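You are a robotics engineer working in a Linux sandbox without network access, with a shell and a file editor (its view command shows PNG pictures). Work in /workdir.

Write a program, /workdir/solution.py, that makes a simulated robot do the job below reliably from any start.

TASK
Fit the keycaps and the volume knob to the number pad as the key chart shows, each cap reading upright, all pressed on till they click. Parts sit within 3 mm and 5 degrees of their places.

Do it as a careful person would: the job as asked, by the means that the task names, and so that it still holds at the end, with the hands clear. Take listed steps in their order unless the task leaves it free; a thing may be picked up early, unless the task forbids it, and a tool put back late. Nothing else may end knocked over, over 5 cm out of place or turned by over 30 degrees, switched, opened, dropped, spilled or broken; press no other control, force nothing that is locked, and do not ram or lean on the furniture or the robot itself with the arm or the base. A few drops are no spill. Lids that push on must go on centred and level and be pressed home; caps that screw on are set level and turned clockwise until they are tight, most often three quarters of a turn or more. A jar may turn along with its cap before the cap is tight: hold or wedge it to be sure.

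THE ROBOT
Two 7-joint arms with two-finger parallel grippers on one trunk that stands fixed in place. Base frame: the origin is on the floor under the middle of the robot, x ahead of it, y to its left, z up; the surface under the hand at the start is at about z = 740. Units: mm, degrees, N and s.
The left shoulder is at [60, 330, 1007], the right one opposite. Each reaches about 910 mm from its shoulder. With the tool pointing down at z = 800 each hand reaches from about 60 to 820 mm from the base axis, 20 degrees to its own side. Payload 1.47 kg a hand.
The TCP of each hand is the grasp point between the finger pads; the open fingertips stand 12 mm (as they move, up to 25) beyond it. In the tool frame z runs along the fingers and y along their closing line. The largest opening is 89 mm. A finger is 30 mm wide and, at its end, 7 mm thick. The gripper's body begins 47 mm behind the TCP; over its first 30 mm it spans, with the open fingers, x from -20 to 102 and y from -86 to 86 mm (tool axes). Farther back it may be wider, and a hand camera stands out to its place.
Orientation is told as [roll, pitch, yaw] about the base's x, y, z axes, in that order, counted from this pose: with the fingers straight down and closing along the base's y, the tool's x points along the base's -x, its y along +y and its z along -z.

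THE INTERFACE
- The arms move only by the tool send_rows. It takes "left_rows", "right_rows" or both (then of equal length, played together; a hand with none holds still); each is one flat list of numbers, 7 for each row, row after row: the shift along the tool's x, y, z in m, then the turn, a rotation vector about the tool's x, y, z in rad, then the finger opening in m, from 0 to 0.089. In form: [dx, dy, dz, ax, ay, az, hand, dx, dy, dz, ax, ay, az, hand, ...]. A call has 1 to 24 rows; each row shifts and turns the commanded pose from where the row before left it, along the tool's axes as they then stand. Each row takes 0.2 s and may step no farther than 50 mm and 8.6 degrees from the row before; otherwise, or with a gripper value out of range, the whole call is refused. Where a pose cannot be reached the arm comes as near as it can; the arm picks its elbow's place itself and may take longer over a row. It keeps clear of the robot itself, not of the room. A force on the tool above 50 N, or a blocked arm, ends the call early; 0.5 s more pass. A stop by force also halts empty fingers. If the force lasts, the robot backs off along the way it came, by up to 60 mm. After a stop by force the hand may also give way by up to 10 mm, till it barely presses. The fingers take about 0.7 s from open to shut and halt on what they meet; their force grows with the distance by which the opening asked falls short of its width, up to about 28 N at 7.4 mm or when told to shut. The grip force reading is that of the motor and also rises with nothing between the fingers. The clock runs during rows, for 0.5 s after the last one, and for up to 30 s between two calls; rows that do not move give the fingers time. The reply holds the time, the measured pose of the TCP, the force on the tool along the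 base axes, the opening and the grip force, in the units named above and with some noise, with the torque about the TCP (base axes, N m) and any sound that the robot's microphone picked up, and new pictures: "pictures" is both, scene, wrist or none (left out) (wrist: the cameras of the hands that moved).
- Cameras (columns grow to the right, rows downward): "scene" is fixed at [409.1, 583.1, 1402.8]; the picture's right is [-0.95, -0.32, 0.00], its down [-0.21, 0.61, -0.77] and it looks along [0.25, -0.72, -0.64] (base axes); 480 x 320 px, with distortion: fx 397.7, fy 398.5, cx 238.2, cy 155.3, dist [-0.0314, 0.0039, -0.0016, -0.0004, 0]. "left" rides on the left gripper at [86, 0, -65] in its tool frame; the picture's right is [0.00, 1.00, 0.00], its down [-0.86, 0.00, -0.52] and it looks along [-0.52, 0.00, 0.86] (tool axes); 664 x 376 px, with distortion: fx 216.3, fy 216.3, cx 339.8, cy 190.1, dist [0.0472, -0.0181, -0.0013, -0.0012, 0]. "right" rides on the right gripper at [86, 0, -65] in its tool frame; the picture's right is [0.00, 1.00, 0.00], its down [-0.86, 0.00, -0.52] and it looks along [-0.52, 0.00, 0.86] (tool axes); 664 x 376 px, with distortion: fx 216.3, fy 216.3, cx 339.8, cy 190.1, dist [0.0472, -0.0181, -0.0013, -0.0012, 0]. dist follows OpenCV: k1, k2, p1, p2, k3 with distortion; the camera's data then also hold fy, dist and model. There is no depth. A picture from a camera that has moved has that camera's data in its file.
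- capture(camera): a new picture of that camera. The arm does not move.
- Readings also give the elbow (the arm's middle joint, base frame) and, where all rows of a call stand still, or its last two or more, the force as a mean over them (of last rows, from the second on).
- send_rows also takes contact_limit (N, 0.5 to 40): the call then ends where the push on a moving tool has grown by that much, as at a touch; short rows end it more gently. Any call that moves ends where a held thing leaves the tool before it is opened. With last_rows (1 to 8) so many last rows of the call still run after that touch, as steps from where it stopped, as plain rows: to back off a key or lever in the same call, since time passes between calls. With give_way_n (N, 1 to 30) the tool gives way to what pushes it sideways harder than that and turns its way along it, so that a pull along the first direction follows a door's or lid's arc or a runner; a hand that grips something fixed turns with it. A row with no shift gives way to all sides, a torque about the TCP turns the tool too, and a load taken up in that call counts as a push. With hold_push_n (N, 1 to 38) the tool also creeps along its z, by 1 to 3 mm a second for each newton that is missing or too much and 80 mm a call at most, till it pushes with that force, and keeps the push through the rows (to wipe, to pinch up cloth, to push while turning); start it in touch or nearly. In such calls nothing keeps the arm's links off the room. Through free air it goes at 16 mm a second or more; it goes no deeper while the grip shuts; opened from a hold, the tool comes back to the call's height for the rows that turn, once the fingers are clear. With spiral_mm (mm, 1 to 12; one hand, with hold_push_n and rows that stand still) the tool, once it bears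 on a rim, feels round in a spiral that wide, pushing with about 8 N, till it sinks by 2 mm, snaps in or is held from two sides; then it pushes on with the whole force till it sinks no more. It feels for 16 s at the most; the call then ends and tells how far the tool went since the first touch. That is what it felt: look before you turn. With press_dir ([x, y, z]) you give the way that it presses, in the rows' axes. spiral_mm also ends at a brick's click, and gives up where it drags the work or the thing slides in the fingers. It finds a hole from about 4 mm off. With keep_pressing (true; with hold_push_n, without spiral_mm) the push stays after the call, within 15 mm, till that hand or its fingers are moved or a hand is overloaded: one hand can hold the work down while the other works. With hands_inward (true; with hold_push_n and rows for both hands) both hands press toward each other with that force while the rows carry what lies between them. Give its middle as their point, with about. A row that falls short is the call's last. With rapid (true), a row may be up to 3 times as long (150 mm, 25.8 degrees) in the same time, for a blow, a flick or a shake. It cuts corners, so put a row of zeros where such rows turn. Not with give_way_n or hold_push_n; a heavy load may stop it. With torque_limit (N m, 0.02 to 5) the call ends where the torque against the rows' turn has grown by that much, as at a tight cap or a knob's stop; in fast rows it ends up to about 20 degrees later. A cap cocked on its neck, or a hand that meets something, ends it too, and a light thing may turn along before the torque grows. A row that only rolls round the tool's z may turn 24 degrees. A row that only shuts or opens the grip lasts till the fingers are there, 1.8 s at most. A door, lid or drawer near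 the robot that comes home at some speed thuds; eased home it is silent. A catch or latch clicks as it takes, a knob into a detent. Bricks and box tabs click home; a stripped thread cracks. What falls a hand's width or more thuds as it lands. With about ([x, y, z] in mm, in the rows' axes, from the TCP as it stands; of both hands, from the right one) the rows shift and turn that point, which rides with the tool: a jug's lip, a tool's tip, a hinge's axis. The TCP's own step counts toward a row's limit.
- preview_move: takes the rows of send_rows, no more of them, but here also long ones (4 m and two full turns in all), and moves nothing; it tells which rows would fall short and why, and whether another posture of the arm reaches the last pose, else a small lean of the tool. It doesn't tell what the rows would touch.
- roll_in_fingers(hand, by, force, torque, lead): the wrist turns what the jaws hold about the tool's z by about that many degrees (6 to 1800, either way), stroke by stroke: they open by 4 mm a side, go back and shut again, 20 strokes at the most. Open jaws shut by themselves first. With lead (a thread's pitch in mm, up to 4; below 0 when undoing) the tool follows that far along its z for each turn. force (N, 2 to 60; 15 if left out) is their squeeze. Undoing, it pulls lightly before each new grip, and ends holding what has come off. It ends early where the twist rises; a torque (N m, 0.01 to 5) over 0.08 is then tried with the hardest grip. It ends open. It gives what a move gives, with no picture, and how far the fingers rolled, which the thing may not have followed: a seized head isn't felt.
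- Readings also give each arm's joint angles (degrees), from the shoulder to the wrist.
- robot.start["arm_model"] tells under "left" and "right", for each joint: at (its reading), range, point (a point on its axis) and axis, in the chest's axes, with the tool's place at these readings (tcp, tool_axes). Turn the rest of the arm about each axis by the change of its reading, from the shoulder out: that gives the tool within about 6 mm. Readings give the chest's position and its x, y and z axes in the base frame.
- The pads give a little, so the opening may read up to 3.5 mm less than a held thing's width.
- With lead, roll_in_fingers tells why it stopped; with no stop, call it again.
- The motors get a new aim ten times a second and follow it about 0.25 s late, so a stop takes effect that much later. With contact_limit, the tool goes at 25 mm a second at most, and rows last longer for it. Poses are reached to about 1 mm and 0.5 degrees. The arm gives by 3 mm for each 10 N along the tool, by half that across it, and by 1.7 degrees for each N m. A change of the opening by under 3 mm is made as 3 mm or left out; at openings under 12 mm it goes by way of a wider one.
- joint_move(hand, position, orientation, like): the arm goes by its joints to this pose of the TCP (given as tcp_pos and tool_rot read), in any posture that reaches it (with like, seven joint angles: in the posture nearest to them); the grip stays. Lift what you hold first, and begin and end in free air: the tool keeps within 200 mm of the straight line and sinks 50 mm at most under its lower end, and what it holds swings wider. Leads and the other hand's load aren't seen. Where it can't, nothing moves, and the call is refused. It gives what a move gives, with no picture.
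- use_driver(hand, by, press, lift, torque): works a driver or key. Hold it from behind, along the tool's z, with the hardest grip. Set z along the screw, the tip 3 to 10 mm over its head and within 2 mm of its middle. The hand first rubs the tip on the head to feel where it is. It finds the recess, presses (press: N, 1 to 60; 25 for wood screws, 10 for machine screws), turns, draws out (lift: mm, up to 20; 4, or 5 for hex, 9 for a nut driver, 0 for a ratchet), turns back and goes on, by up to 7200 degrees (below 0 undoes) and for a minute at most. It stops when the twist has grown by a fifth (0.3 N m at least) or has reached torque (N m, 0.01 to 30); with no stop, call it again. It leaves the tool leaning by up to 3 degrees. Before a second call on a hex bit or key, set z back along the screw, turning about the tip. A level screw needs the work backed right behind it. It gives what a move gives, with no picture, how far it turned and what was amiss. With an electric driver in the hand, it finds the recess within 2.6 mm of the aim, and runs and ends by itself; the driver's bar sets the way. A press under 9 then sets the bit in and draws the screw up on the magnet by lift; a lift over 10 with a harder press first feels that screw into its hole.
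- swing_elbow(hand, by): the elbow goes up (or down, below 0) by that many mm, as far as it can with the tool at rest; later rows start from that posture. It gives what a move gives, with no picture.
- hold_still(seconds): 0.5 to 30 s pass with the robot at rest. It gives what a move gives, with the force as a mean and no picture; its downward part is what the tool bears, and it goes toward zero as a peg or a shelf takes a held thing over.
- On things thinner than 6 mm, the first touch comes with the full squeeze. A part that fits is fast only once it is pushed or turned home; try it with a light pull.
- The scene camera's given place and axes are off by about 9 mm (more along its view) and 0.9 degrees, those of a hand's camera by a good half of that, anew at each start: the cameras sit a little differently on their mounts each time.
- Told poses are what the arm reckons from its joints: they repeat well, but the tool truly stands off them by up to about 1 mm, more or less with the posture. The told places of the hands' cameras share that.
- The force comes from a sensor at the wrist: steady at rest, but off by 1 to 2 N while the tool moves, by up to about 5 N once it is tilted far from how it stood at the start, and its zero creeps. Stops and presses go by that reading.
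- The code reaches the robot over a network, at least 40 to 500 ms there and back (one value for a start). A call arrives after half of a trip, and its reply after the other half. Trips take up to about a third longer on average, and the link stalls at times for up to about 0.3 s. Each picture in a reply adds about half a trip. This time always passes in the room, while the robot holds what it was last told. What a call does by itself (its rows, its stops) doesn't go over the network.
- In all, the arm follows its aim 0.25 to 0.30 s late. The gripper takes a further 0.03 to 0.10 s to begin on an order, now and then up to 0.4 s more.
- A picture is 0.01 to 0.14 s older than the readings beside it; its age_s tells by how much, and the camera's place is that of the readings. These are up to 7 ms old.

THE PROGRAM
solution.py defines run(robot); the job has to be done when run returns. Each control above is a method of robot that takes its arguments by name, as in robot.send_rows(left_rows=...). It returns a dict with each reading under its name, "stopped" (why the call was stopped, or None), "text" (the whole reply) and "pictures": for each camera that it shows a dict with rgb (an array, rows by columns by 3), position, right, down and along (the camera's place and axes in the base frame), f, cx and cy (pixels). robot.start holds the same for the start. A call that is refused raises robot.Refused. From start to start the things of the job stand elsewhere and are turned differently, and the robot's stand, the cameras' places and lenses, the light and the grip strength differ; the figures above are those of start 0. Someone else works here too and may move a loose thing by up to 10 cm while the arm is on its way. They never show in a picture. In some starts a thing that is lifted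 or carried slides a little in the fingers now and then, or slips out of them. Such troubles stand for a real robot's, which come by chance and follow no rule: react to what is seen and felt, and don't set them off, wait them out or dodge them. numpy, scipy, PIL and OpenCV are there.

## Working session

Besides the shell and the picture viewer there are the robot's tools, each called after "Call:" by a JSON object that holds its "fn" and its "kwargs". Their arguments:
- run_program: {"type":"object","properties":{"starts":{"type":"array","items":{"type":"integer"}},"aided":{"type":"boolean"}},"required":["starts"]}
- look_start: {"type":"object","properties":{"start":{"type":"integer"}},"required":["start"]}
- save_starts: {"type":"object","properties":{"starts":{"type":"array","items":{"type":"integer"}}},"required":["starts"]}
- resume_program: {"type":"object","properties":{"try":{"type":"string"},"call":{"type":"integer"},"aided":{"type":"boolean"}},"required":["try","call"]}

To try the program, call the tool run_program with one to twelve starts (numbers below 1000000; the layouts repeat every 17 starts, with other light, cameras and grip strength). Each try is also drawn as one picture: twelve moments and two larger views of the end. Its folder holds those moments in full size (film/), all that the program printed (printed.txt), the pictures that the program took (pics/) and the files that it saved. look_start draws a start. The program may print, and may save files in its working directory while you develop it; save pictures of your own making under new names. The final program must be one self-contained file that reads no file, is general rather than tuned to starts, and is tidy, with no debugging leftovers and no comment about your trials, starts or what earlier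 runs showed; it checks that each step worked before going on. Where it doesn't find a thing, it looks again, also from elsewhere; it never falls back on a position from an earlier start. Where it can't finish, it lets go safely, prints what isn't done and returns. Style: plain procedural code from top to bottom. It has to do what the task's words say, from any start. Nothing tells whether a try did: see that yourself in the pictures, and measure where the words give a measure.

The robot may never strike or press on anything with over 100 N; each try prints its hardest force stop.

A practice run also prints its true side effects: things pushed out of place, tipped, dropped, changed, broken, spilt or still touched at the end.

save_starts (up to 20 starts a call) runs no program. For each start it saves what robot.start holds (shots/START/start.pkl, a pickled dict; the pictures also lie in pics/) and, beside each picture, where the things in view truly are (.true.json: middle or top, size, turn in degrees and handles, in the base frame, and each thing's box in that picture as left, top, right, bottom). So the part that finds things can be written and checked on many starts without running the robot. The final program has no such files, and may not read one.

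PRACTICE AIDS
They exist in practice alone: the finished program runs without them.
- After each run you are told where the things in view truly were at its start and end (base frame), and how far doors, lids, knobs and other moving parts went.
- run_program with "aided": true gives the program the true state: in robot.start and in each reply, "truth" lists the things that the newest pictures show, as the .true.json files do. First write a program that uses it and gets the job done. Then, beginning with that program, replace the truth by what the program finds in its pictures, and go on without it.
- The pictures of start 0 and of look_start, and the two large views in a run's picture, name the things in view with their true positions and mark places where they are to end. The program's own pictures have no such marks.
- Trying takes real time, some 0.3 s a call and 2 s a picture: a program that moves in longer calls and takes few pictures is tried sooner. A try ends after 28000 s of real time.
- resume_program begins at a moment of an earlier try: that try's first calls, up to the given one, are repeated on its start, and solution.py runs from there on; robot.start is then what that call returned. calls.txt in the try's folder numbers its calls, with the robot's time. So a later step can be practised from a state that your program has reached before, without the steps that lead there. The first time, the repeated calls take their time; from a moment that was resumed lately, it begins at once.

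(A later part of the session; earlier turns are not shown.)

View /workdir/v/a.png

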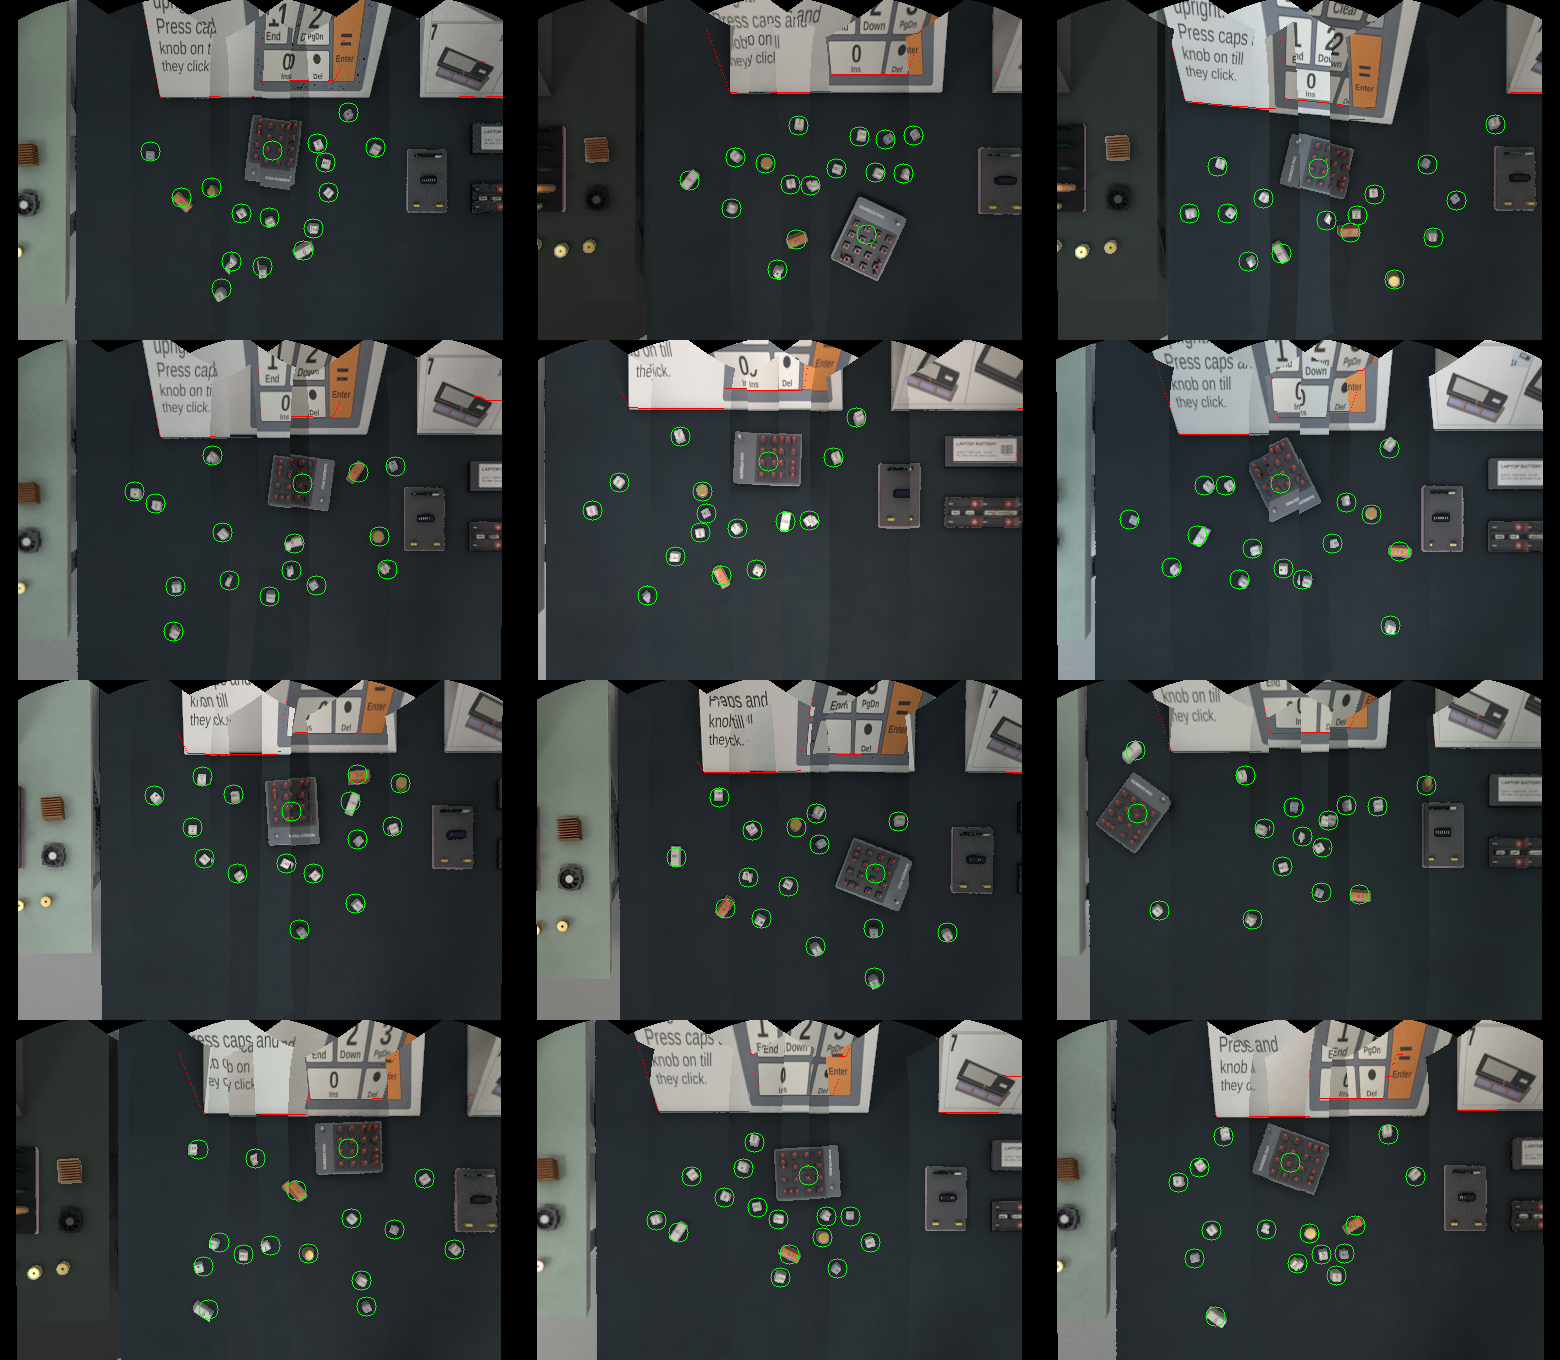

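```bash
cd /workdir; ls; ls dev runs; cat dev/motion0.py
```

```text
dev
pics
runs
shots
solution.py
start0
v
dev:
base0.py
base1.py
cam.py
common.py
data.py
ex1.py
ex10.py
ex2.py
ex3.py
ex4.py
ex5.py
ex6.py
ex7.py
ex8.py
ex9.py
fit1.py
mont.py
motion0.py
rect.py
res.py
show.sh
snapm.py
t1.py
t2.py
t3.py
v1.py
v2.py
v3.py
x10.pkl

runs:
002_start0
004_start10
005_start10
006_start1
007_start1
008_start1
009_start1
010_start18
010_start21
011_start18
012_start18
014_start0
014_start16
014_start19
014_start22
014_start24
014_start25
014_start28
014_start29
014_start30
014_start31
014_start6
014_start9
import numpy as np, cv2, pickle, json
from types import SimpleNamespace
from scipy.spatial.transform import Rotation

HANDS = ("left", "right")
UP = np.array([0.0, 0.0, 1.0])
TOOL_DOWN = np.diag([-1.0, 1.0, -1.0])
TIP = 25.0
CORNER = 15.0
MAX_STRETCH = 636.0
HULL = np.array([[86, 0, -65, 30], [0, 50, -65, 36], [0, -50, -65, 36], [0, 0, 5, 24], [0, 0, -150, 60], [0, 0, -250, 85]], float)

W = SimpleNamespace()

def wrap(a):
    return (a + 180.0) % 360.0 - 180.0

def turn_z(deg):
    return Rotation.from_euler("z", deg, degrees=True).as_matrix()

def tool_axes(yaw, lean=0.0):
    return Rotation.from_euler("ZY", [yaw, -lean], degrees=True).as_matrix() @ TOOL_DOWN

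def measured(hand):
    r = W.reading
    return np.array(r[hand + "_tcp_pos"], float), Rotation.from_euler("xyz", r[hand + "_tool_rot"], degrees=True).as_matrix() @ TOOL_DOWN

def stretch(hand, p, R):
    flange = p - 247.0 * R[:, 2]
    back = W.shoulder[hand] - flange
    back -= (back @ R[:, 2]) * R[:, 2]
    return np.linalg.norm(flange + 76.0 * back / np.linalg.norm(back) - W.shoulder[hand])

def bearing(hand, p, R):
    d = p - 247.0 * R[:, 2] - W.shoulder[hand]
    return np.degrees(np.arctan2(d[1], d[0]))

def chart_gap(p, R):
    c = p + HULL[:, :3] @ R.T
    foot = np.interp(c[:, 1], W.chart_y, W.chart_x)
    return np.min((foot + 0.5 * (c[:, 2] - W.table) - c[:, 0]) * 0.89 - HULL[:, 3])

def reachable(hand, p, yaw, lean):
    R = tool_axes(yaw, lean)
    return stretch(hand, p, R) < MAX_STRETCH and chart_gap(p, R) > 6 and abs(wrap(yaw - bearing(hand, p, R))) > 8

def rows_along(hand, poses, opening):
    p, R = W.aim[hand]
    rows = []
    for q, S in poses:
        turn = Rotation.from_matrix(R.T @ S).as_rotvec()
        n = int(max(1, np.ceil(np.linalg.norm(q - p) / 48), np.ceil(np.degrees(np.linalg.norm(turn)) / 8.4)))
        part = Rotation.from_rotvec(turn / n).as_matrix()
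        for _ in range(n):
            rows.append([*(R.T @ (q - p) / n / 1000), *(turn / n), opening / 1000])
            R = R @ part
        p, R = q, S
    return rows

def log(hand, tag):
    r = W.reading
    extra = [l[:200] for l in r['text'].split('\n') if not l.startswith(('time','left_','right_','chest','left joints','right joints','stopped in'))]
    print('  t%.1f'%r['time'], hand[0], tag, r[hand+'_tcp_pos'], r[hand+'_tool_rot'], 'F', r[hand+'_contact_force'], 'w', r[hand+'_grip_width'], 'J', np.round(r[hand+'_joint angles']).astype(int).tolist(), ('STOP '+r['stopped'][:90]) if r['stopped'] else '', extra or '')

def send(hand, poses, opening=None, tag='', **options):
    if opening is not None:
        W.opening[hand] = opening
    rows = rows_along(hand, poses, W.opening[hand])
    start = W.aim[hand][0]
    for i in range(0, len(rows), 24):
        flat = [float(v) for row in rows[i:i + 24] for v in row]
        W.reading = W.robot.send_rows(**{hand + "_rows": flat}, pictures="none", **options)
        short = "out of reach" in W.reading["text"]
        if W.reading["stopped"] or short:
            log(hand, tag)
            p, R = measured(hand)
            if "contact_limit" in options and not short:
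                way = poses[-1][0] - start
                W.aim[hand] = (start + way * ((p - start) @ way) / (way @ way), poses[-1][1])
            else:
                W.aim[hand] = (p, R)
            return False
    W.aim[hand] = poses[-1]
    log(hand, tag)
    return True

def trim(hand):
    p, R = measured(hand)
    q, S = W.aim[hand]
    W.aim[hand] = (q + 0.5 * (p - q), S @ Rotation.from_rotvec(0.4 * Rotation.from_matrix(S.T @ R).as_rotvec()).as_matrix())

def straight(hand, p, step=15.0, opening=None, rest=0, **options):
    q = W.aim[hand][0]
    R = tool_axes(*W.facing[hand])
    n = max(1, int(np.ceil(np.linalg.norm(p - q) / step)))
    return send(hand, [(q + (p - q) * i / n, R) for i in range(1, n + 1)] + [(p, R)] * rest, opening, **options)

def grip(hand, opening):
    return send(hand, [W.aim[hand]] * 3, opening, tag='grip')

def route(hand, p, turn, lean):
    q = W.aim[hand][0]
    yaw0, lean0 = W.facing[hand]
    n = int(1.4 * max(np.linalg.norm(p - q) / 45, np.hypot(turn, lean - lean0) / 8)) + 2
    poses = []
    for i in range(1, n + 1):
        s = (1 - np.cos(np.pi * i / n)) / 4 + i / n / 2
        R = tool_axes(yaw0 + turn * s, lean0 + (lean - lean0) * s)
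        at = q + (p - q) * s
        if i < n:
            at = at - [max(0.0, 6 - chart_gap(at, R)) / 0.89, 0, 0]
            inward = (W.shoulder[hand] - at) * [1, 1, 0]
            at = at + inward / np.linalg.norm(inward) * max(0.0, stretch(hand, at, R) - MAX_STRETCH)
        poses.append((at, R))
    return poses

def in_reach(hand, poses):
    p, R = W.aim[hand]
    rows = []
    for q, S in [poses[i] for i in np.unique(np.linspace(0, len(poses) - 1, 20).round().astype(int))]:
        rows += [*(R.T @ (q - p) / 1000), *Rotation.from_matrix(R.T @ S).as_rotvec(), W.opening[hand] / 1000]
        p, R = q, S
    text = W.robot.preview_move(**{hand + "_rows": [float(v) for v in rows]})["text"]
    if 'short' in text: print('  preview', text[:200])
    return "short" not in text

def plain_posture(hand, p, yaw, lean):
    sign = 1.0 if hand == "left" else -1.0
    R = tool_axes(yaw, lean)
    way = bearing(hand, p, R)
    d = min(stretch(hand, p, R), 645.0)
    rise = np.degrees(np.arcsin(np.clip((p[2] - 247.0 * R[2, 2] - W.shoulder[hand][2]) / d, -1, 1)))
    shoulder = 80.0 - rise - np.degrees(np.arccos(np.clip((298 ** 2 + d * d - 351 ** 2) / (2 * 298 * d), -1, 1)))
    elbow = 203.0 - np.degrees(np.arccos(np.clip((298 ** 2 + 351 ** 2 - d * d) / (2 * 298 * 351), -1, 1)))
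    return [float(v) for v in (-sign * way, shoulder, 0, elbow, 0, 180 - shoulder - elbow, np.clip(wrap(sign * (yaw - way) - 180), -170, 170))]

def glide(hand, p, yaw, lean, opening=None, tag='glide'):
    sign = 1.0 if hand == "left" else -1.0
    swing = bearing(hand, p, tool_axes(yaw, lean)) - bearing(hand, *W.aim[hand])
    joint = W.reading[hand + "_joint angles"][6]
    turns = [wrap(yaw - W.facing[hand][0]) + k for k in (0, -360, 360)]
    turns = [t for t in turns if abs(t) < 370 and abs(joint + sign * (t - swing)) < 215]
    turns.sort(key=lambda t: abs(t) + 20 * max(0, abs(joint + sign * (t - swing)) - 175))
    for t in turns:
        poses = route(hand, p, t, lean)
        if in_reach(hand, poses):
            done = send(hand, poses + poses[-1:] * 2, opening, tag=tag)
            W.facing[hand] = (yaw, lean)
            if done:
                trim(hand)
            return done
    return False

def straighten(hand, p, yaw):
    here = W.aim[hand][0]
    high = np.array([min(here[0], 620.0), here[1], max(here[2], W.table + 160)])
    glide(hand, high, *W.facing[hand], tag='rise')
    way = bearing(hand, p, tool_axes(yaw))
    at = W.shoulder[hand] + turn_z(way) @ [540, 0, 0]
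    at[2] = W.table + 170
    yaw = way + np.clip((yaw - way) % 360, 30, 330)
    like = plain_posture(hand, at, yaw, 0)
    W.reading = W.robot.joint_move(hand=hand, position=at.tolist(), orientation=[0.0, 0.0, float(wrap(yaw))], like=like)
    log(hand, 'straighten %s' % np.round(like))
    W.aim[hand], W.facing[hand] = measured(hand), (yaw, 0.0)

def travel(hand, p, yaw, lean=0.0, opening=None, tag='travel'):
    joints = W.reading[hand + "_joint angles"]
    twisted = abs(joints[2]) > 65 and stretch(hand, p, tool_axes(yaw, lean)) > 450
    if not twisted and glide(hand, p, yaw, lean, opening, tag):
        return True
    straighten(hand, p, yaw)
    if not glide(hand, p, yaw, lean, opening, tag):
        raise RuntimeError('no route %s %s %s' % (p, yaw, lean))

def begin(robot):
    W.robot, W.reading = robot, robot.start
    chest = np.array(robot.start["chest position"])
    W.shoulder = {h: chest + robot.start["arm_model"][h]["point"][0] for h in HANDS}
    W.aim = {h: measured(h) for h in HANDS}
    W.facing = {h: (robot.start[h + "_tool_rot"][2], 0.0) for h in HANDS}
    W.opening = {h: 89.0 for h in HANDS}
    W.table = 740.0
    W.chart_y, W.chart_x = np.array([-1000.0, 1000.0]), np.array([700.0, 700.0])
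    W.n = 0

def snap(h, tag=''):
    r = W.robot.capture(camera=h)
    pickle.dump({'pic': r['pictures'][h], 'hand': h, 'last': {k:v for k,v in W.reading.items() if k!='pictures'}, 'truth': r.get('truth')}, open('snap_%03d_%s.pkl'%(W.n,tag),'wb'))
    W.n += 1
    for t in r.get('truth') or []: W.T[t['name'].split()[0]] = t
    return r
```

```bash
cd /workdir; cat dev/ex7.py; echo ------; cat dev/cam.py; echo ------; cat dev/data.py; echo -----; cat dev/common.py
```

```text
KEYS = dict(seven=(-33,18),eight=(-11,18),nine=(11,18),minus=(33,18),four=(-33,-4),five=(-11,-4),six=(11,-4),plus=(33,-4),one=(-33,-26),two=(-11,-26),three=(11,-26),enter=(33,-37),zero=(-22,-48),point=(11,-48),volume=(33,49))
DEPTH = 4.0
def hold_pose(top, yaw, lean, depth, off=6.0):
    R = tool_axes(yaw, lean); s = np.sign(lean)
    return top + s * off * tool_axes(yaw)[:, 0] - depth * UP - R @ [s * CORNER, 0, TIP]
def site(n):
    p = W.T['number']; return np.r_[p['centre'][:2], 0] + turn_z(p['yaw']) @ [*KEYS[n], 0] + UP * (770.7 if n!='volume' else 771)
def top(n):
    t = W.T[n]; return np.r_[t['centre'][:2], t['foot_top_z'][1]]
def ok(h, tp, yaw, lean):
    p = hold_pose(tp, yaw, lean, DEPTH)
    return reachable(h, p, yaw, lean) and reachable(h, p + UP * (796 - tp[2]), yaw, lean)
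LEANS = (0, -12, 12, -18, 18, -24, -30)
def use(h):
    o = 'left' if h == 'right' else 'right'
    if W.busy == o: park(o)
    W.busy = h
def park(h):
    s = 1 if h == 'left' else -1
    straight(h, W.aim[h][0] + UP * max(0, 850 - W.aim[h][0][2]), 30)
    travel(h, np.array([560, s * 500, 930.]), s * 50, 0, tag='park')
def width(n, k):
    return 37 if (n == 'zero' and k % 180 == 90) or (n == 'enter' and k % 180 == 0) else 20 if n == 'volume' else 15
def st(tag, n):
    t = W.T[n]; p = W.T['number']
    d = turn_z(-p['yaw']) @ (np.r_[t['centre'][:2], 0] - np.r_[p['centre'][:2], 0]) - [*KEYS[n], 0]
    print('TRUTH', tag, n, t['centre'], t['yaw'], 'tilt', t['tilt'], t['foot_top_z'], 'off', np.round(d[:2], 1), wrap(t['yaw'] - p['yaw']), 'pad', p['centre'][:2], p['yaw'])
def pick(h, n, k, lean):
    use(h)
    for _ in range(3):
        tp = top(n); yaw = W.T[n]['yaw'] + k
        travel(h, hold_pose(tp, yaw, lean, DEPTH) + UP * 44, yaw, lean, width(n, k) + 12); snap(h, 'pre_' + n)
        if np.linalg.norm(top(n) - tp) < 3: break
        print('MOVED', n, tp, top(n))
    tp = top(n); p = hold_pose(tp, yaw, lean, DEPTH)
    straight(h, p, 12, rest=1); grip(h, 0)
    straight(h, p + UP * 44, 12)
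def force(h): return np.array(W.reading[h + '_contact_force'])
def press(h, n):
    opts = [(abs(l) + (3 if l > 0 else 0) + abs(wrap(y - W.facing[h][0])) / 60, y, l) for y in W.facing[h][0] + np.arange(0, 360, 15) for l in (0, -6, 6) + LEANS[1:]
            if reachable(h, hold_pose(site(n), y, l, 0, 0) + UP * 20, y, l)]
    _, yaw, l = min(opts)
    p = hold_pose(site(n), yaw, l, 0, 0)
    travel(h, p + UP * 20, yaw, l, 0)
    straight(h, p + UP * 8, 8, rest=3); zero = force(h)
    straight(h, p - UP * 3, 1, contact_limit=2, tag='touch')
    z0 = measured(h)[0]
    print('   touch above home %.1f lean %d' % (z0[2] - p[2], l))
    inward = (W.shoulder[h] - p) * [1, 1, 0]; inward /= np.linalg.norm(inward)
    step, deep, F = 2.5, 0, np.zeros(3); heard = False
    for _ in range(16):
        straight(h, W.aim[h][0] - step * UP + 0.33 * step * inward + F * [1, 1, 0] / 2.5, 2.5, rest=2, tag='press')
        deep += step; F = force(h) - zero
        print('   P deep %.1f F %s moved %s' % (deep, np.round(F, 1), np.round(measured(h)[0] - z0, 1)))
        heard = 'snap' in W.reading['text']
        if heard or F[2] > 37: break
        step = np.clip(min(7, 39 - F[2]) * deep / max(F[2], 1), 0.5, 5)
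    print('RESULT', n, 'SNAP' if heard else 'NOSNAP', 'F %.1f' % F[2], 'lean', l, 'above home %.1f' % (measured(h)[0][2] - p[2]))
    straight(h, p + UP * 2, 5, rest=1); straight(h, p + UP * 45, 15)
def job(n):
    for h in sorted(HANDS, key=lambda h: np.linalg.norm(W.shoulder[h] - top(n)))[:1]:
        use(h)
        vs = [(top(n) + turn_z(y) @ [60, 0, 0]) * [1, 1, 0] + UP * 810 for y in range(0, 360, 30)]
        vs = [(v, y) for v, y in zip(vs, range(0, 360, 30)) if reachable(h, v, y, 0)]
        vs.sort(key=lambda a: abs(wrap(a[1] - W.facing[h][0])))
        if vs:
            straight(h, W.aim[h][0] + UP * max(0, 815 - W.aim[h][0][2]), 30)
            travel(h, vs[0][0], vs[0][1], 0, 89); snap(h, 'view_' + n)
    for attempt in range(2):
        opts = [(abs(l) + (3 if l > 0 else 0) + (h != W.busy) + (width(n, k) > 30) * 5, h, k, l) for h in HANDS for k in range(0, 360, 90) for l in LEANS
                if ok(h, site(n), W.T['number']['yaw'] + k, l)]
        direct = sorted(o for o in opts if ok(o[1], top(n), W.T[n]['yaw'] + o[2], o[3]))
        if direct: break
        _, h, k, l = min((abs(l), h, k, l) for h in HANDS for k in range(0, 360, 90) for l in LEANS if ok(h, top(n), W.T[n]['yaw'] + k, l))
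        print('FERRY', n, h, k, l)
        pick(h, n, k, l)
        others = np.array([top(m)[:2] for m in KEYS if m != n])
        spots = [(np.hypot(x - 450, y), x, y) for x in range(400, 620, 20) for y in range(-80, 81, 20) if np.linalg.norm(others - [x, y], axis=1).min() > 50 and np.hypot(*(np.array(W.T['number']['centre'][:2]) - [x, y])) > 120]
        spot = np.r_[min(spots)[1:], 755 if n == 'volume' else 752]
        yaw = 60 if h == 'left' else -60
        travel(h, hold_pose(spot, yaw, l, DEPTH) + UP * 44, yaw, l)
        straight(h, hold_pose(spot, yaw, l, DEPTH) + UP * 4); straight(h, hold_pose(spot, yaw, l, DEPTH) - UP * 3, 1, contact_limit=3)
        grip(h, width(n, k) + 12); straight(h, W.aim[h][0] + UP * 44); snap(h, 'ferried_' + n); st('ferried', n)
    _, h, k, l = direct[0]
    print('PLACE', n, h, k, l)
    pick(h, n, k, l)
    yaw = W.T['number']['yaw'] + k
    p = hold_pose(site(n), yaw, l, DEPTH)
    travel(h, p + UP * 26, yaw, l); snap(h, 'hover_' + n); st('hover', n)
    if W.reading[h + '_grip_width'] < 8: print('LOST', n); return
    q = hold_pose(site(n), yaw, l, DEPTH)
    if np.linalg.norm(p - q) > 3: print('PAD MOVED'); yaw = W.T['number']['yaw'] + k; q = hold_pose(site(n), yaw, l, DEPTH); travel(h, q + UP * 26, yaw, l)
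    p = q
    straight(h, p + UP * 11, 8, rest=1)
    straight(h, p - UP * 2, 1.0, contact_limit=3, tag='insert')
    print('   insert above home %.1f' % (measured(h)[0][2] - p[2]))
    grip(h, W.reading[h + '_grip_width'] + 5)
    straight(h, p + UP * 24, 8); snap(h, 'released_' + n); st('released', n)
    press(h, n)
    snap(h, 'done_' + n); st('done', n)
def run(robot):
    begin(robot); W.T = {t['name'].split()[0]: t for t in robot.start['truth']}; W.busy = None
    for h in HANDS: park(h)
    for h in HANDS:
        s = 1 if h == 'left' else -1
        use(h)
        for x in (470, 660):
            travel(h, np.array([x, s * 170, 910.]), s * 10); snap(h, 'survey')
    W.chart_x[:] = min(CH, key=lambda c: np.hypot(*(np.array(c[:2]) - W.T['number']['centre'][:2])))[2]
    for n in ORDER:
        try: job(n)
        except Exception as e: print('ERROR', n, repr(e))
    park(W.busy)
CH=[(715,48,812),(421,269,700)]
ORDER='volume enter zero six three point plus five two minus four nine'.split()
------
import numpy as np, cv2
from types import SimpleNamespace
from scipy.spatial.transform import Rotation
from scipy.optimize import least_squares
UP = np.array([0.0, 0.0, 1.0])
def wrap(a):
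    return (a + 180.0) % 360.0 - 180.0
def turn_z(deg):
    return Rotation.from_euler("z", deg, degrees=True).as_matrix()
def mounted(picture, mount):
    told = np.array([picture["right"], picture["down"], picture["along"]]).T
    return SimpleNamespace(
        picture=picture, rgb=picture["rgb"].astype(np.float32), at=picture["position"] + told @ mount[:3],
        axes=told @ Rotation.from_rotvec(mount[3:], degrees=True).as_matrix(),
        lens=np.array([[picture["f"], 0, picture["cx"]], [0, picture["fy"], picture["cy"]], [0, 0, 1]]), dist=np.array(picture["dist"], float))
def project(view, points):
    local = (np.asarray(points, float) - view.at) @ view.axes
    depth = np.maximum(local[..., 2], 0.3 * np.linalg.norm(local, axis=-1))
    x, y = local[..., 0] / depth, local[..., 1] / depth
    k1, k2, p1, p2, k3 = view.dist
    r2 = np.minimum(x * x + y * y, 3.6)
    gain = 1 + r2 * (k1 + r2 * (k2 + r2 * k3))
    bent = np.stack([x * gain + 2 * p1 * x * y + p2 * (r2 + 2 * x * x), y * gain + p1 * (r2 + 2 * y * y) + 2 * p2 * x * y], -1)
    return bent * view.lens.diagonal()[:2] + view.lens[:2, 2]
def cast(view, pixels, z):
    flat = cv2.undistortPoints(np.reshape(pixels, (-1, 1, 2)).astype(float), view.lens, view.dist)[:, 0]
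    rays = np.c_[flat, np.ones(len(flat))] @ view.axes.T
    return view.at + rays * ((z - view.at[2]) / rays[:, 2:])
def grid(centre, axes, half, scale):
    across, down = (np.arange(-round(h * scale), round(h * scale) + 1) / scale for h in half)
    return centre + across[None, :, None] * axes[:, 0] - down[:, None, None] * axes[:, 1]
def sample(image, pixels):
    return cv2.remap(image, pixels.astype(np.float32), None, cv2.INTER_CUBIC, borderMode=cv2.BORDER_REPLICATE)
------
import glob,pickle,numpy as np
def snaps(run,pat=''):
    out=[]
    for f in sorted(glob.glob('/workdir/runs/%s/snap_*%s*.pkl'%(run,pat))):
        s=pickle.load(open(f,'rb')); s['file']=f; s['T']={t['name'].split()[0]:t for t in s['truth'] or [] if 'keycap' in t['name'] or t['name'] in('number pad','volume knob')}; out.append(s)
    return out
RUNS=['014_start%d'%i for i in (0,6,9,22,28,30,31,25,16,24,29,19)]
-----
import json,pickle,numpy as np
def truth(i):
    T={}
    for c in ['scene','left','right']:
        for t in json.load(open(f'/workdir/shots/{i}/pics/000_{c}.true.json'))['things']: T[t['name']]=t
    return T
def start(i): return pickle.load(open(f'/workdir/shots/{i}/start.pkl','rb'))
```

```bash
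cd /workdir; cat dev/t3.py; echo ------; cat dev/ex10.py; echo ------; cat dev/fit1.py; echo -----; cat dev/res.py; cat dev/mont.py; cat dev/snapm.py
```

```text
import sys,os; sys.path.insert(0,'/workdir/dev')
from cam import *; from data import *
XS=np.arange(200,1000.,2); YS=np.arange(-600,600.,2)
CELLS=np.stack(np.meshgrid(XS,YS,indexing='ij'),-1)
def tints(view,blue=None):
    light=np.log(cv2.GaussianBlur(view.rgb,(0,0),0.9)+4)
    t=np.dstack([light[...,2]-light[...,0],light[...,1]-(light[...,0]+light[...,2])/2,light.mean(2)])
    up=t[:210:3,::3].reshape(-1,3)
    blue=np.percentile(up[:,0],80) if blue is None else blue
    return t-np.median(up[abs(up[:,0]-blue)<0.1],0)
ims=[]
for r in RUNS:
    best=np.full(CELLS.shape[:2],9.); M=np.zeros(CELLS.shape[:2]+(3,),np.uint8); tall=np.zeros(CELLS.shape[:2],bool); T={}
    for s in snaps(r,'survey'):
        T.update(s['T'])
        v=mounted(s['pic'],np.zeros(6)); t=tints(v)
        P=np.dstack([CELLS,np.full(CELLS.shape[:2],743.)]); u=project(v,P)
        slant=np.linalg.norm(P[...,:2]-v.at[:2],axis=-1)/(v.at[2]-743)
        seen=(u[...,0]>2)&(u[...,0]<661)&(u[...,1]>2)&(u[...,1]<210)&(slant<1.5)
        f=sample(t,u); other=(f[...,0]<-0.14)&seen
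        white=(other&(f[...,2]>-0.15)&(f[...,1]<0.02)).astype(np.uint8)
        white=cv2.morphologyEx(cv2.morphologyEx(white,cv2.MORPH_CLOSE,np.ones((7,7))),cv2.MORPH_OPEN,np.ones((15,15)))
        n,l,st,_=cv2.connectedComponentsWithStats(white)
        tall|=(st[:,4]*4>6000)[l]&(l>0)
        use=seen&(slant<best); best[use]=slant[use]
        c=np.clip(255*(sample(v.rgb,u).clip(0,255)/255)**.7,0,255).astype(np.uint8)[...,::-1].copy(); c[~other]//=3
        M[use]=c[use]
    foot=np.where(tall.any(0),XS[tall.argmax(0)],990)
    M[np.searchsorted(XS,foot),np.arange(len(YS))]=(0,0,255)
    for n,t in T.items(): cv2.circle(M,(int((t['centre'][1]+600)/2),int((t['centre'][0]-200)/2)),10,(0,255,0))
    ims.append(M[::-1,::-1][20:360,40:560])
cv2.imwrite('v/a.png',np.vstack([np.hstack(ims[i:i+3]) for i in range(0,12,3)]))
------

def top(n):
    t = W.T[n]; return np.r_[t['centre'][:2], t['foot_top_z'][1]]
def park(h):
    s = 1 if h == 'left' else -1
    straight(h, W.aim[h][0] + UP * max(0, 880 - W.aim[h][0][2]), 30)
    travel(h, np.array([450, s * 520, 950.]), s * 90, 0, tag='park')
def views(h, tp, plan, tag):
    way = bearing(h, tp, tool_axes(0))
    for turn, ahead, side, z in plan:
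        s = 1 if h == 'left' else -1
        yaw = way + s * turn
        p = (tp + turn_z(yaw) @ [86 - ahead, side, 0]) * [1, 1, 0] + UP * z
        if reachable(h, p, yaw, 0):
            travel(h, p, yaw, 0); snap(h, tag)
def run(robot):
    begin(robot); W.T = {t['name'].split()[0]: t for t in robot.start['truth']}
    for h in HANDS: park(h)
    for h in HANDS:
        s = 1 if h == 'left' else -1
        for y in (300, 140, -20):
            travel(h, np.array([590, s * (y + 86), 930.]), s * 90); snap(h, 'survey')
        names = [n for n in W.T if 'keycap' in W.T[n]['name']]
        n = min(names, key=lambda n: np.linalg.norm(top(n)[:2] - [500, s * 180]))
        views(h, top(n), [(60, 10, 0, 820), (130, 90, 0, 815), (190, 50, 60, 850), (250, 30, -50, 815), (310, 80, 0, 840)], 'cal')
        for n in ('minus', 'plus', 'volume', 'enter'):
            if n in W.T and (top(n)[1] > 0) == (s > 0):
                k = W.n
                for turn in (300, 240, 180, 120, 60):
                    if W.n == k: views(h, top(n), [(turn, 45, 0, 815)], 'view_' + n)
        if (top('number')[1] > 0) == (s > 0):
            views(h, top('number'), [(180, 60, 0, 860), (90, 60, 0, 860), (30, 100, 0, 840)], 'pad')
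        park(h)
------
import sys; sys.path.insert(0,'/workdir/dev')
from rect import *
import glob
from scipy.spatial.transform import Rotation as Rot
from scipy.optimize import least_squares
from scipy.ndimage import map_coordinates
np.set_printoptions(precision=2,suppress=True,linewidth=200)
fs=sorted(glob.glob('/workdir/runs/004_start10/snap*pad.pkl'))
pics=[pickle.load(open(f,'rb'))['pic'] for f in fs]
def corr(pic,c):
    A=np.array([pic['right'],pic['down'],pic['along']]).T
    U,_,Vt=np.linalg.svd(A);A=U@Vt
    B=A@Rot.from_rotvec(np.radians(c[3:6])).as_matrix()
    return dict(pic,position=pic['position']+A@c[:3],right=B[:,0],down=B[:,1],along=B[:,2])
def W(q,P):
    a=np.radians(q[3]);R=np.array([[np.cos(a),-np.sin(a),0],[np.sin(a),np.cos(a),0],[0,0,1]])
    return np.asarray(P)@R.T+q[:3]
def redness(rgb):
    f=rgb.astype(np.float32); return f[...,0]-(f[...,1]+f[...,2])/2
blobs=[]
for p in pics:
    f=cv2.GaussianBlur(p['rgb'].astype(np.float32),(0,0),.7)
    m=(f[...,0]>1.6*f[...,1]+5)&(f[...,0]>1.6*f[...,2]+5)
    n,l,st,ce=cv2.connectedComponentsWithStats(m.astype(np.uint8))
    blobs.append(ce[1:][st[1:,4]>8])
cells=[(i,j) for j in (0,1) for i in range(4)]+[(0,2),(1,2),(2,2),(2,3)]
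def stems(g): return np.array([[(i-1.5)*g[0],g[1]-j*g[0],g[2]] for i,j in cells])
x=np.r_[np.zeros(6),485,-106,740,94,22,18,24.]
for it,thr in enumerate([25,15,8,4,2,2]):
    obs=[]
    for p,b in zip(pics,blobs):
        u=proj(corr(p,x[:6]),W(x[6:10],stems(x[10:])))
        D=np.linalg.norm(u[:,None]-b[None],axis=2);j=D.argmin(1);ok=(D.min(1)<thr)&(u[:,1]>15)
        obs.append((ok,b[j[ok]]))
    def res(x):
        r=[(proj(corr(p,x[:6]),W(x[6:10],stems(x[10:])))[ok]-b).ravel() for p,(ok,b) in zip(pics,obs)]
        return np.r_[np.concatenate(r),(x[8]-740)*100,(x[11]-18)*100]
    s=least_squares(res,x,loss='soft_l1');x=s.x
    print(x,len(s.fun),s.fun.std())
for p,(ok,b) in zip(pics,obs):
    r=proj(corr(p,x[:6]),W(x[6:10],stems(x[10:])))[ok]-b
    print(ok.sum(),r.mean(0),r.std(0))
pickle.dump(x,open('/workdir/dev/x10.pkl','wb'))
ims=[]
for k,z in [(0,15),(6,15),(12,15),(18,15)]:
    im=rect(corr(pics[k],x[:6]),x[6:8],x[9],740+z,(60,75),5)
    im=(255*(im/255)**.6).astype(np.uint8)
    for xx in range(-60,61,10): im[::4,(xx+60)*5]=(255,255,0)
    for y in range(-70,71,10): im[(y+75)*5,::4]=(255,255,0)
    ims.append(im[...,::-1])
cv2.imwrite('/workdir/v/a.png',np.vstack([np.hstack(ims[:2]),np.hstack(ims[2:])]))
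-----

def resume(robot, lean):
    W.robot, W.reading = robot, robot.start
    print(list(robot.start.keys()))
    W.shoulder = {'left': np.array([60, 330, 1007.]), 'right': np.array([60, -330, 1007.])}
    W.aim = {h: measured(h) for h in HANDS}
    W.facing = {h: (robot.start[h + "_tool_rot"][2], lean.get(h, 0)) for h in HANDS}
    W.opening = {h: robot.start[h + '_grip_width'] for h in HANDS}
    W.table = 740.0
    W.chart_y, W.chart_x = np.array([-1000.0, 1000.0]), np.array([812.0, 812.0])
    W.n = 0; W.T = {}; W.busy = 'left'
import sys,cv2,numpy as np
# mont.py out cols scale [crop=x0,y0,x1,y1] files...
out,cols,sc=sys.argv[1],int(sys.argv[2]),float(sys.argv[3]); fs=sys.argv[4:]
crop=None; gam=1.0
while '=' in fs[0]:
    k,v=fs.pop(0).split('=')
    if k=='crop': crop=list(map(int,v.split(',')))
    if k=='gam': gam=float(v)
ims=[]
for f in fs:
    im=cv2.imread(f)
    if crop: im=im[crop[1]:crop[3],crop[0]:crop[2]]
    im=(255*(im/255.)**gam).astype(np.uint8)
    im=cv2.resize(im,None,fx=sc,fy=sc,interpolation=cv2.INTER_CUBIC)
    cv2.putText(im,f.split('/')[-1],(3,12),0,0.4,(0,255,255),1)
    ims.append(im)
H=max(i.shape[0] for i in ims);W=max(i.shape[1] for i in ims)
ims=[np.pad(i,((0,H-i.shape[0]),(0,W-i.shape[1]),(0,0))) for i in ims]
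while len(ims)%cols: ims.append(ims[0]*0)
cv2.imwrite(out,np.vstack([np.hstack(ims[i:i+cols]) for i in range(0,len(ims),cols)]))
import sys,cv2,numpy as np,pickle
out,cols,sc=sys.argv[1],int(sys.argv[2]),float(sys.argv[3]); fs=sys.argv[4:]
crop=None; gam=0.7
while '=' in fs[0]:
    k,v=fs.pop(0).split('=')
    if k=='crop': crop=list(map(int,v.split(',')))
    if k=='gam': gam=float(v)
ims=[]
for f in fs:
    im=pickle.load(open(f,'rb'))['pic']['rgb'][...,::-1]
    if crop: im=im[crop[1]:crop[3],crop[0]:crop[2]]
    im=(255*(im/255.)**gam).astype(np.uint8)
    im=cv2.resize(im,None,fx=sc,fy=sc,interpolation=cv2.INTER_CUBIC)
    cv2.putText(im,f.split('/')[-1],(3,12),0,0.4,(0,255,255),1)
    ims.append(im)
while len(ims)%cols: ims.append(ims[0]*0)
cv2.imwrite(out,np.vstack([np.hstack(ims[i:i+cols]) for i in range(0,len(ims),cols)]))
```

```bash
cd /workdir; ls runs/014_start0 runs/014_start9 runs/008_start1 runs/010_start18| head -150; python dev/snapm.py v/a.png 2 1.2 runs/014_start0/snap_*survey.pkl
```

```text
runs/008_start1:
calls.txt
film
film.png
pics
printed.txt
snap_000_survey.pkl
snap_001_survey.pkl
snap_002_survey.pkl
snap_003_survey.pkl
snap_004_view_four.pkl
snap_005_pre_four.pkl
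snap_006_hover_four.pkl
snap_007_released_four.pkl
snap_008_done_four.pkl
snap_009_view_six.pkl
snap_010_pre_six.pkl
snap_011_ferried_six.pkl
snap_012_pre_six.pkl
snap_013_hover_six.pkl
snap_014_released_six.pkl
snap_015_done_six.pkl
snap_016_view_eight.pkl
snap_017_pre_eight.pkl
snap_018_hover_eight.pkl
snap_019_released_eight.pkl
snap_020_done_eight.pkl
snap_021_view_two.pkl
snap_022_pre_two.pkl
snap_023_hover_two.pkl
snap_024_released_two.pkl
snap_025_done_two.pkl
snap_026_view_five.pkl
snap_027_pre_five.pkl
snap_028_hover_five.pkl
snap_029_released_five.pkl
snap_030_done_five.pkl
snap_031_view_seven.pkl
snap_032_pre_seven.pkl
snap_033_hover_seven.pkl
snap_034_released_seven.pkl
snap_035_done_seven.pkl
snap_036_view_nine.pkl
snap_037_pre_nine.pkl
snap_038_hover_nine.pkl
snap_039_released_nine.pkl
snap_040_done_nine.pkl
snap_041_view_one.pkl
snap_042_pre_one.pkl
snap_043_hover_one.pkl
snap_044_released_one.pkl
snap_045_done_one.pkl
snap_046_view_three.pkl
snap_047_pre_three.pkl
snap_048_hover_three.pkl
snap_049_released_three.pkl
snap_050_done_three.pkl
snap_051_view_point.pkl
snap_052_pre_point.pkl
snap_053_hover_point.pkl
snap_054_released_point.pkl
snap_055_done_point.pkl
snap_056_view_zero.pkl
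snap_057_pre_zero.pkl
snap_058_hover_zero.pkl
snap_059_released_zero.pkl
snap_060_done_zero.pkl
snap_061_view_enter.pkl
snap_062_pre_enter.pkl
snap_063_hover_enter.pkl
snap_064_released_enter.pkl
snap_065_done_enter.pkl
snap_066_view_plus.pkl
snap_067_pre_plus.pkl
snap_068_hover_plus.pkl
snap_069_released_plus.pkl
snap_070_done_plus.pkl
snap_071_view_minus.pkl
snap_072_pre_minus.pkl
snap_073_hover_minus.pkl
snap_074_released_minus.pkl
snap_075_done_minus.pkl
snap_076_view_volume.pkl
snap_077_pre_volume.pkl
snap_078_hover_volume.pkl
snap_079_released_volume.pkl
snap_080_done_volume.pkl
solution.py

runs/010_start18:
calls.txt
film
film.png
pics
printed.txt
snap_000_survey.pkl
snap_001_survey.pkl
snap_002_survey.pkl
snap_003_survey.pkl
snap_004_view_volume.pkl
snap_005_pre_volume.pkl
snap_006_hover_volume.pkl
snap_007_released_volume.pkl
snap_008_done_volume.pkl
snap_009_view_enter.pkl
snap_010_pre_enter.pkl
snap_011_hover_enter.pkl
snap_012_released_enter.pkl
snap_013_done_enter.pkl
snap_014_view_zero.pkl
snap_015_pre_zero.pkl
snap_016_hover_zero.pkl
snap_017_released_zero.pkl
snap_018_done_zero.pkl
snap_019_view_six.pkl
snap_020_pre_six.pkl
snap_021_ferried_six.pkl
snap_022_pre_six.pkl
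snap_023_hover_six.pkl
snap_024_released_six.pkl
snap_025_done_six.pkl
snap_026_view_three.pkl
snap_027_pre_three.pkl
snap_028_hover_three.pkl
snap_029_released_three.pkl
snap_030_done_three.pkl
snap_031_view_point.pkl
snap_032_pre_point.pkl
snap_033_hover_point.pkl
snap_034_released_point.pkl
snap_035_done_point.pkl
snap_036_view_plus.pkl
snap_037_pre_plus.pkl
snap_038_hover_plus.pkl
snap_039_released_plus.pkl
snap_040_done_plus.pkl
snap_041_view_five.pkl
snap_042_pre_five.pkl
snap_043_hover_five.pkl
snap_044_released_five.pkl
snap_045_done_five.pkl
snap_046_view_two.pkl
snap_047_pre_two.pkl
snap_048_hover_two.pkl
snap_049_released_two.pkl
snap_050_done_two.pkl
snap_051_view_minus.pkl
snap_052_pre_minus.pkl
snap_053_hover_minus.pkl
snap_054_released_minus.pkl
```

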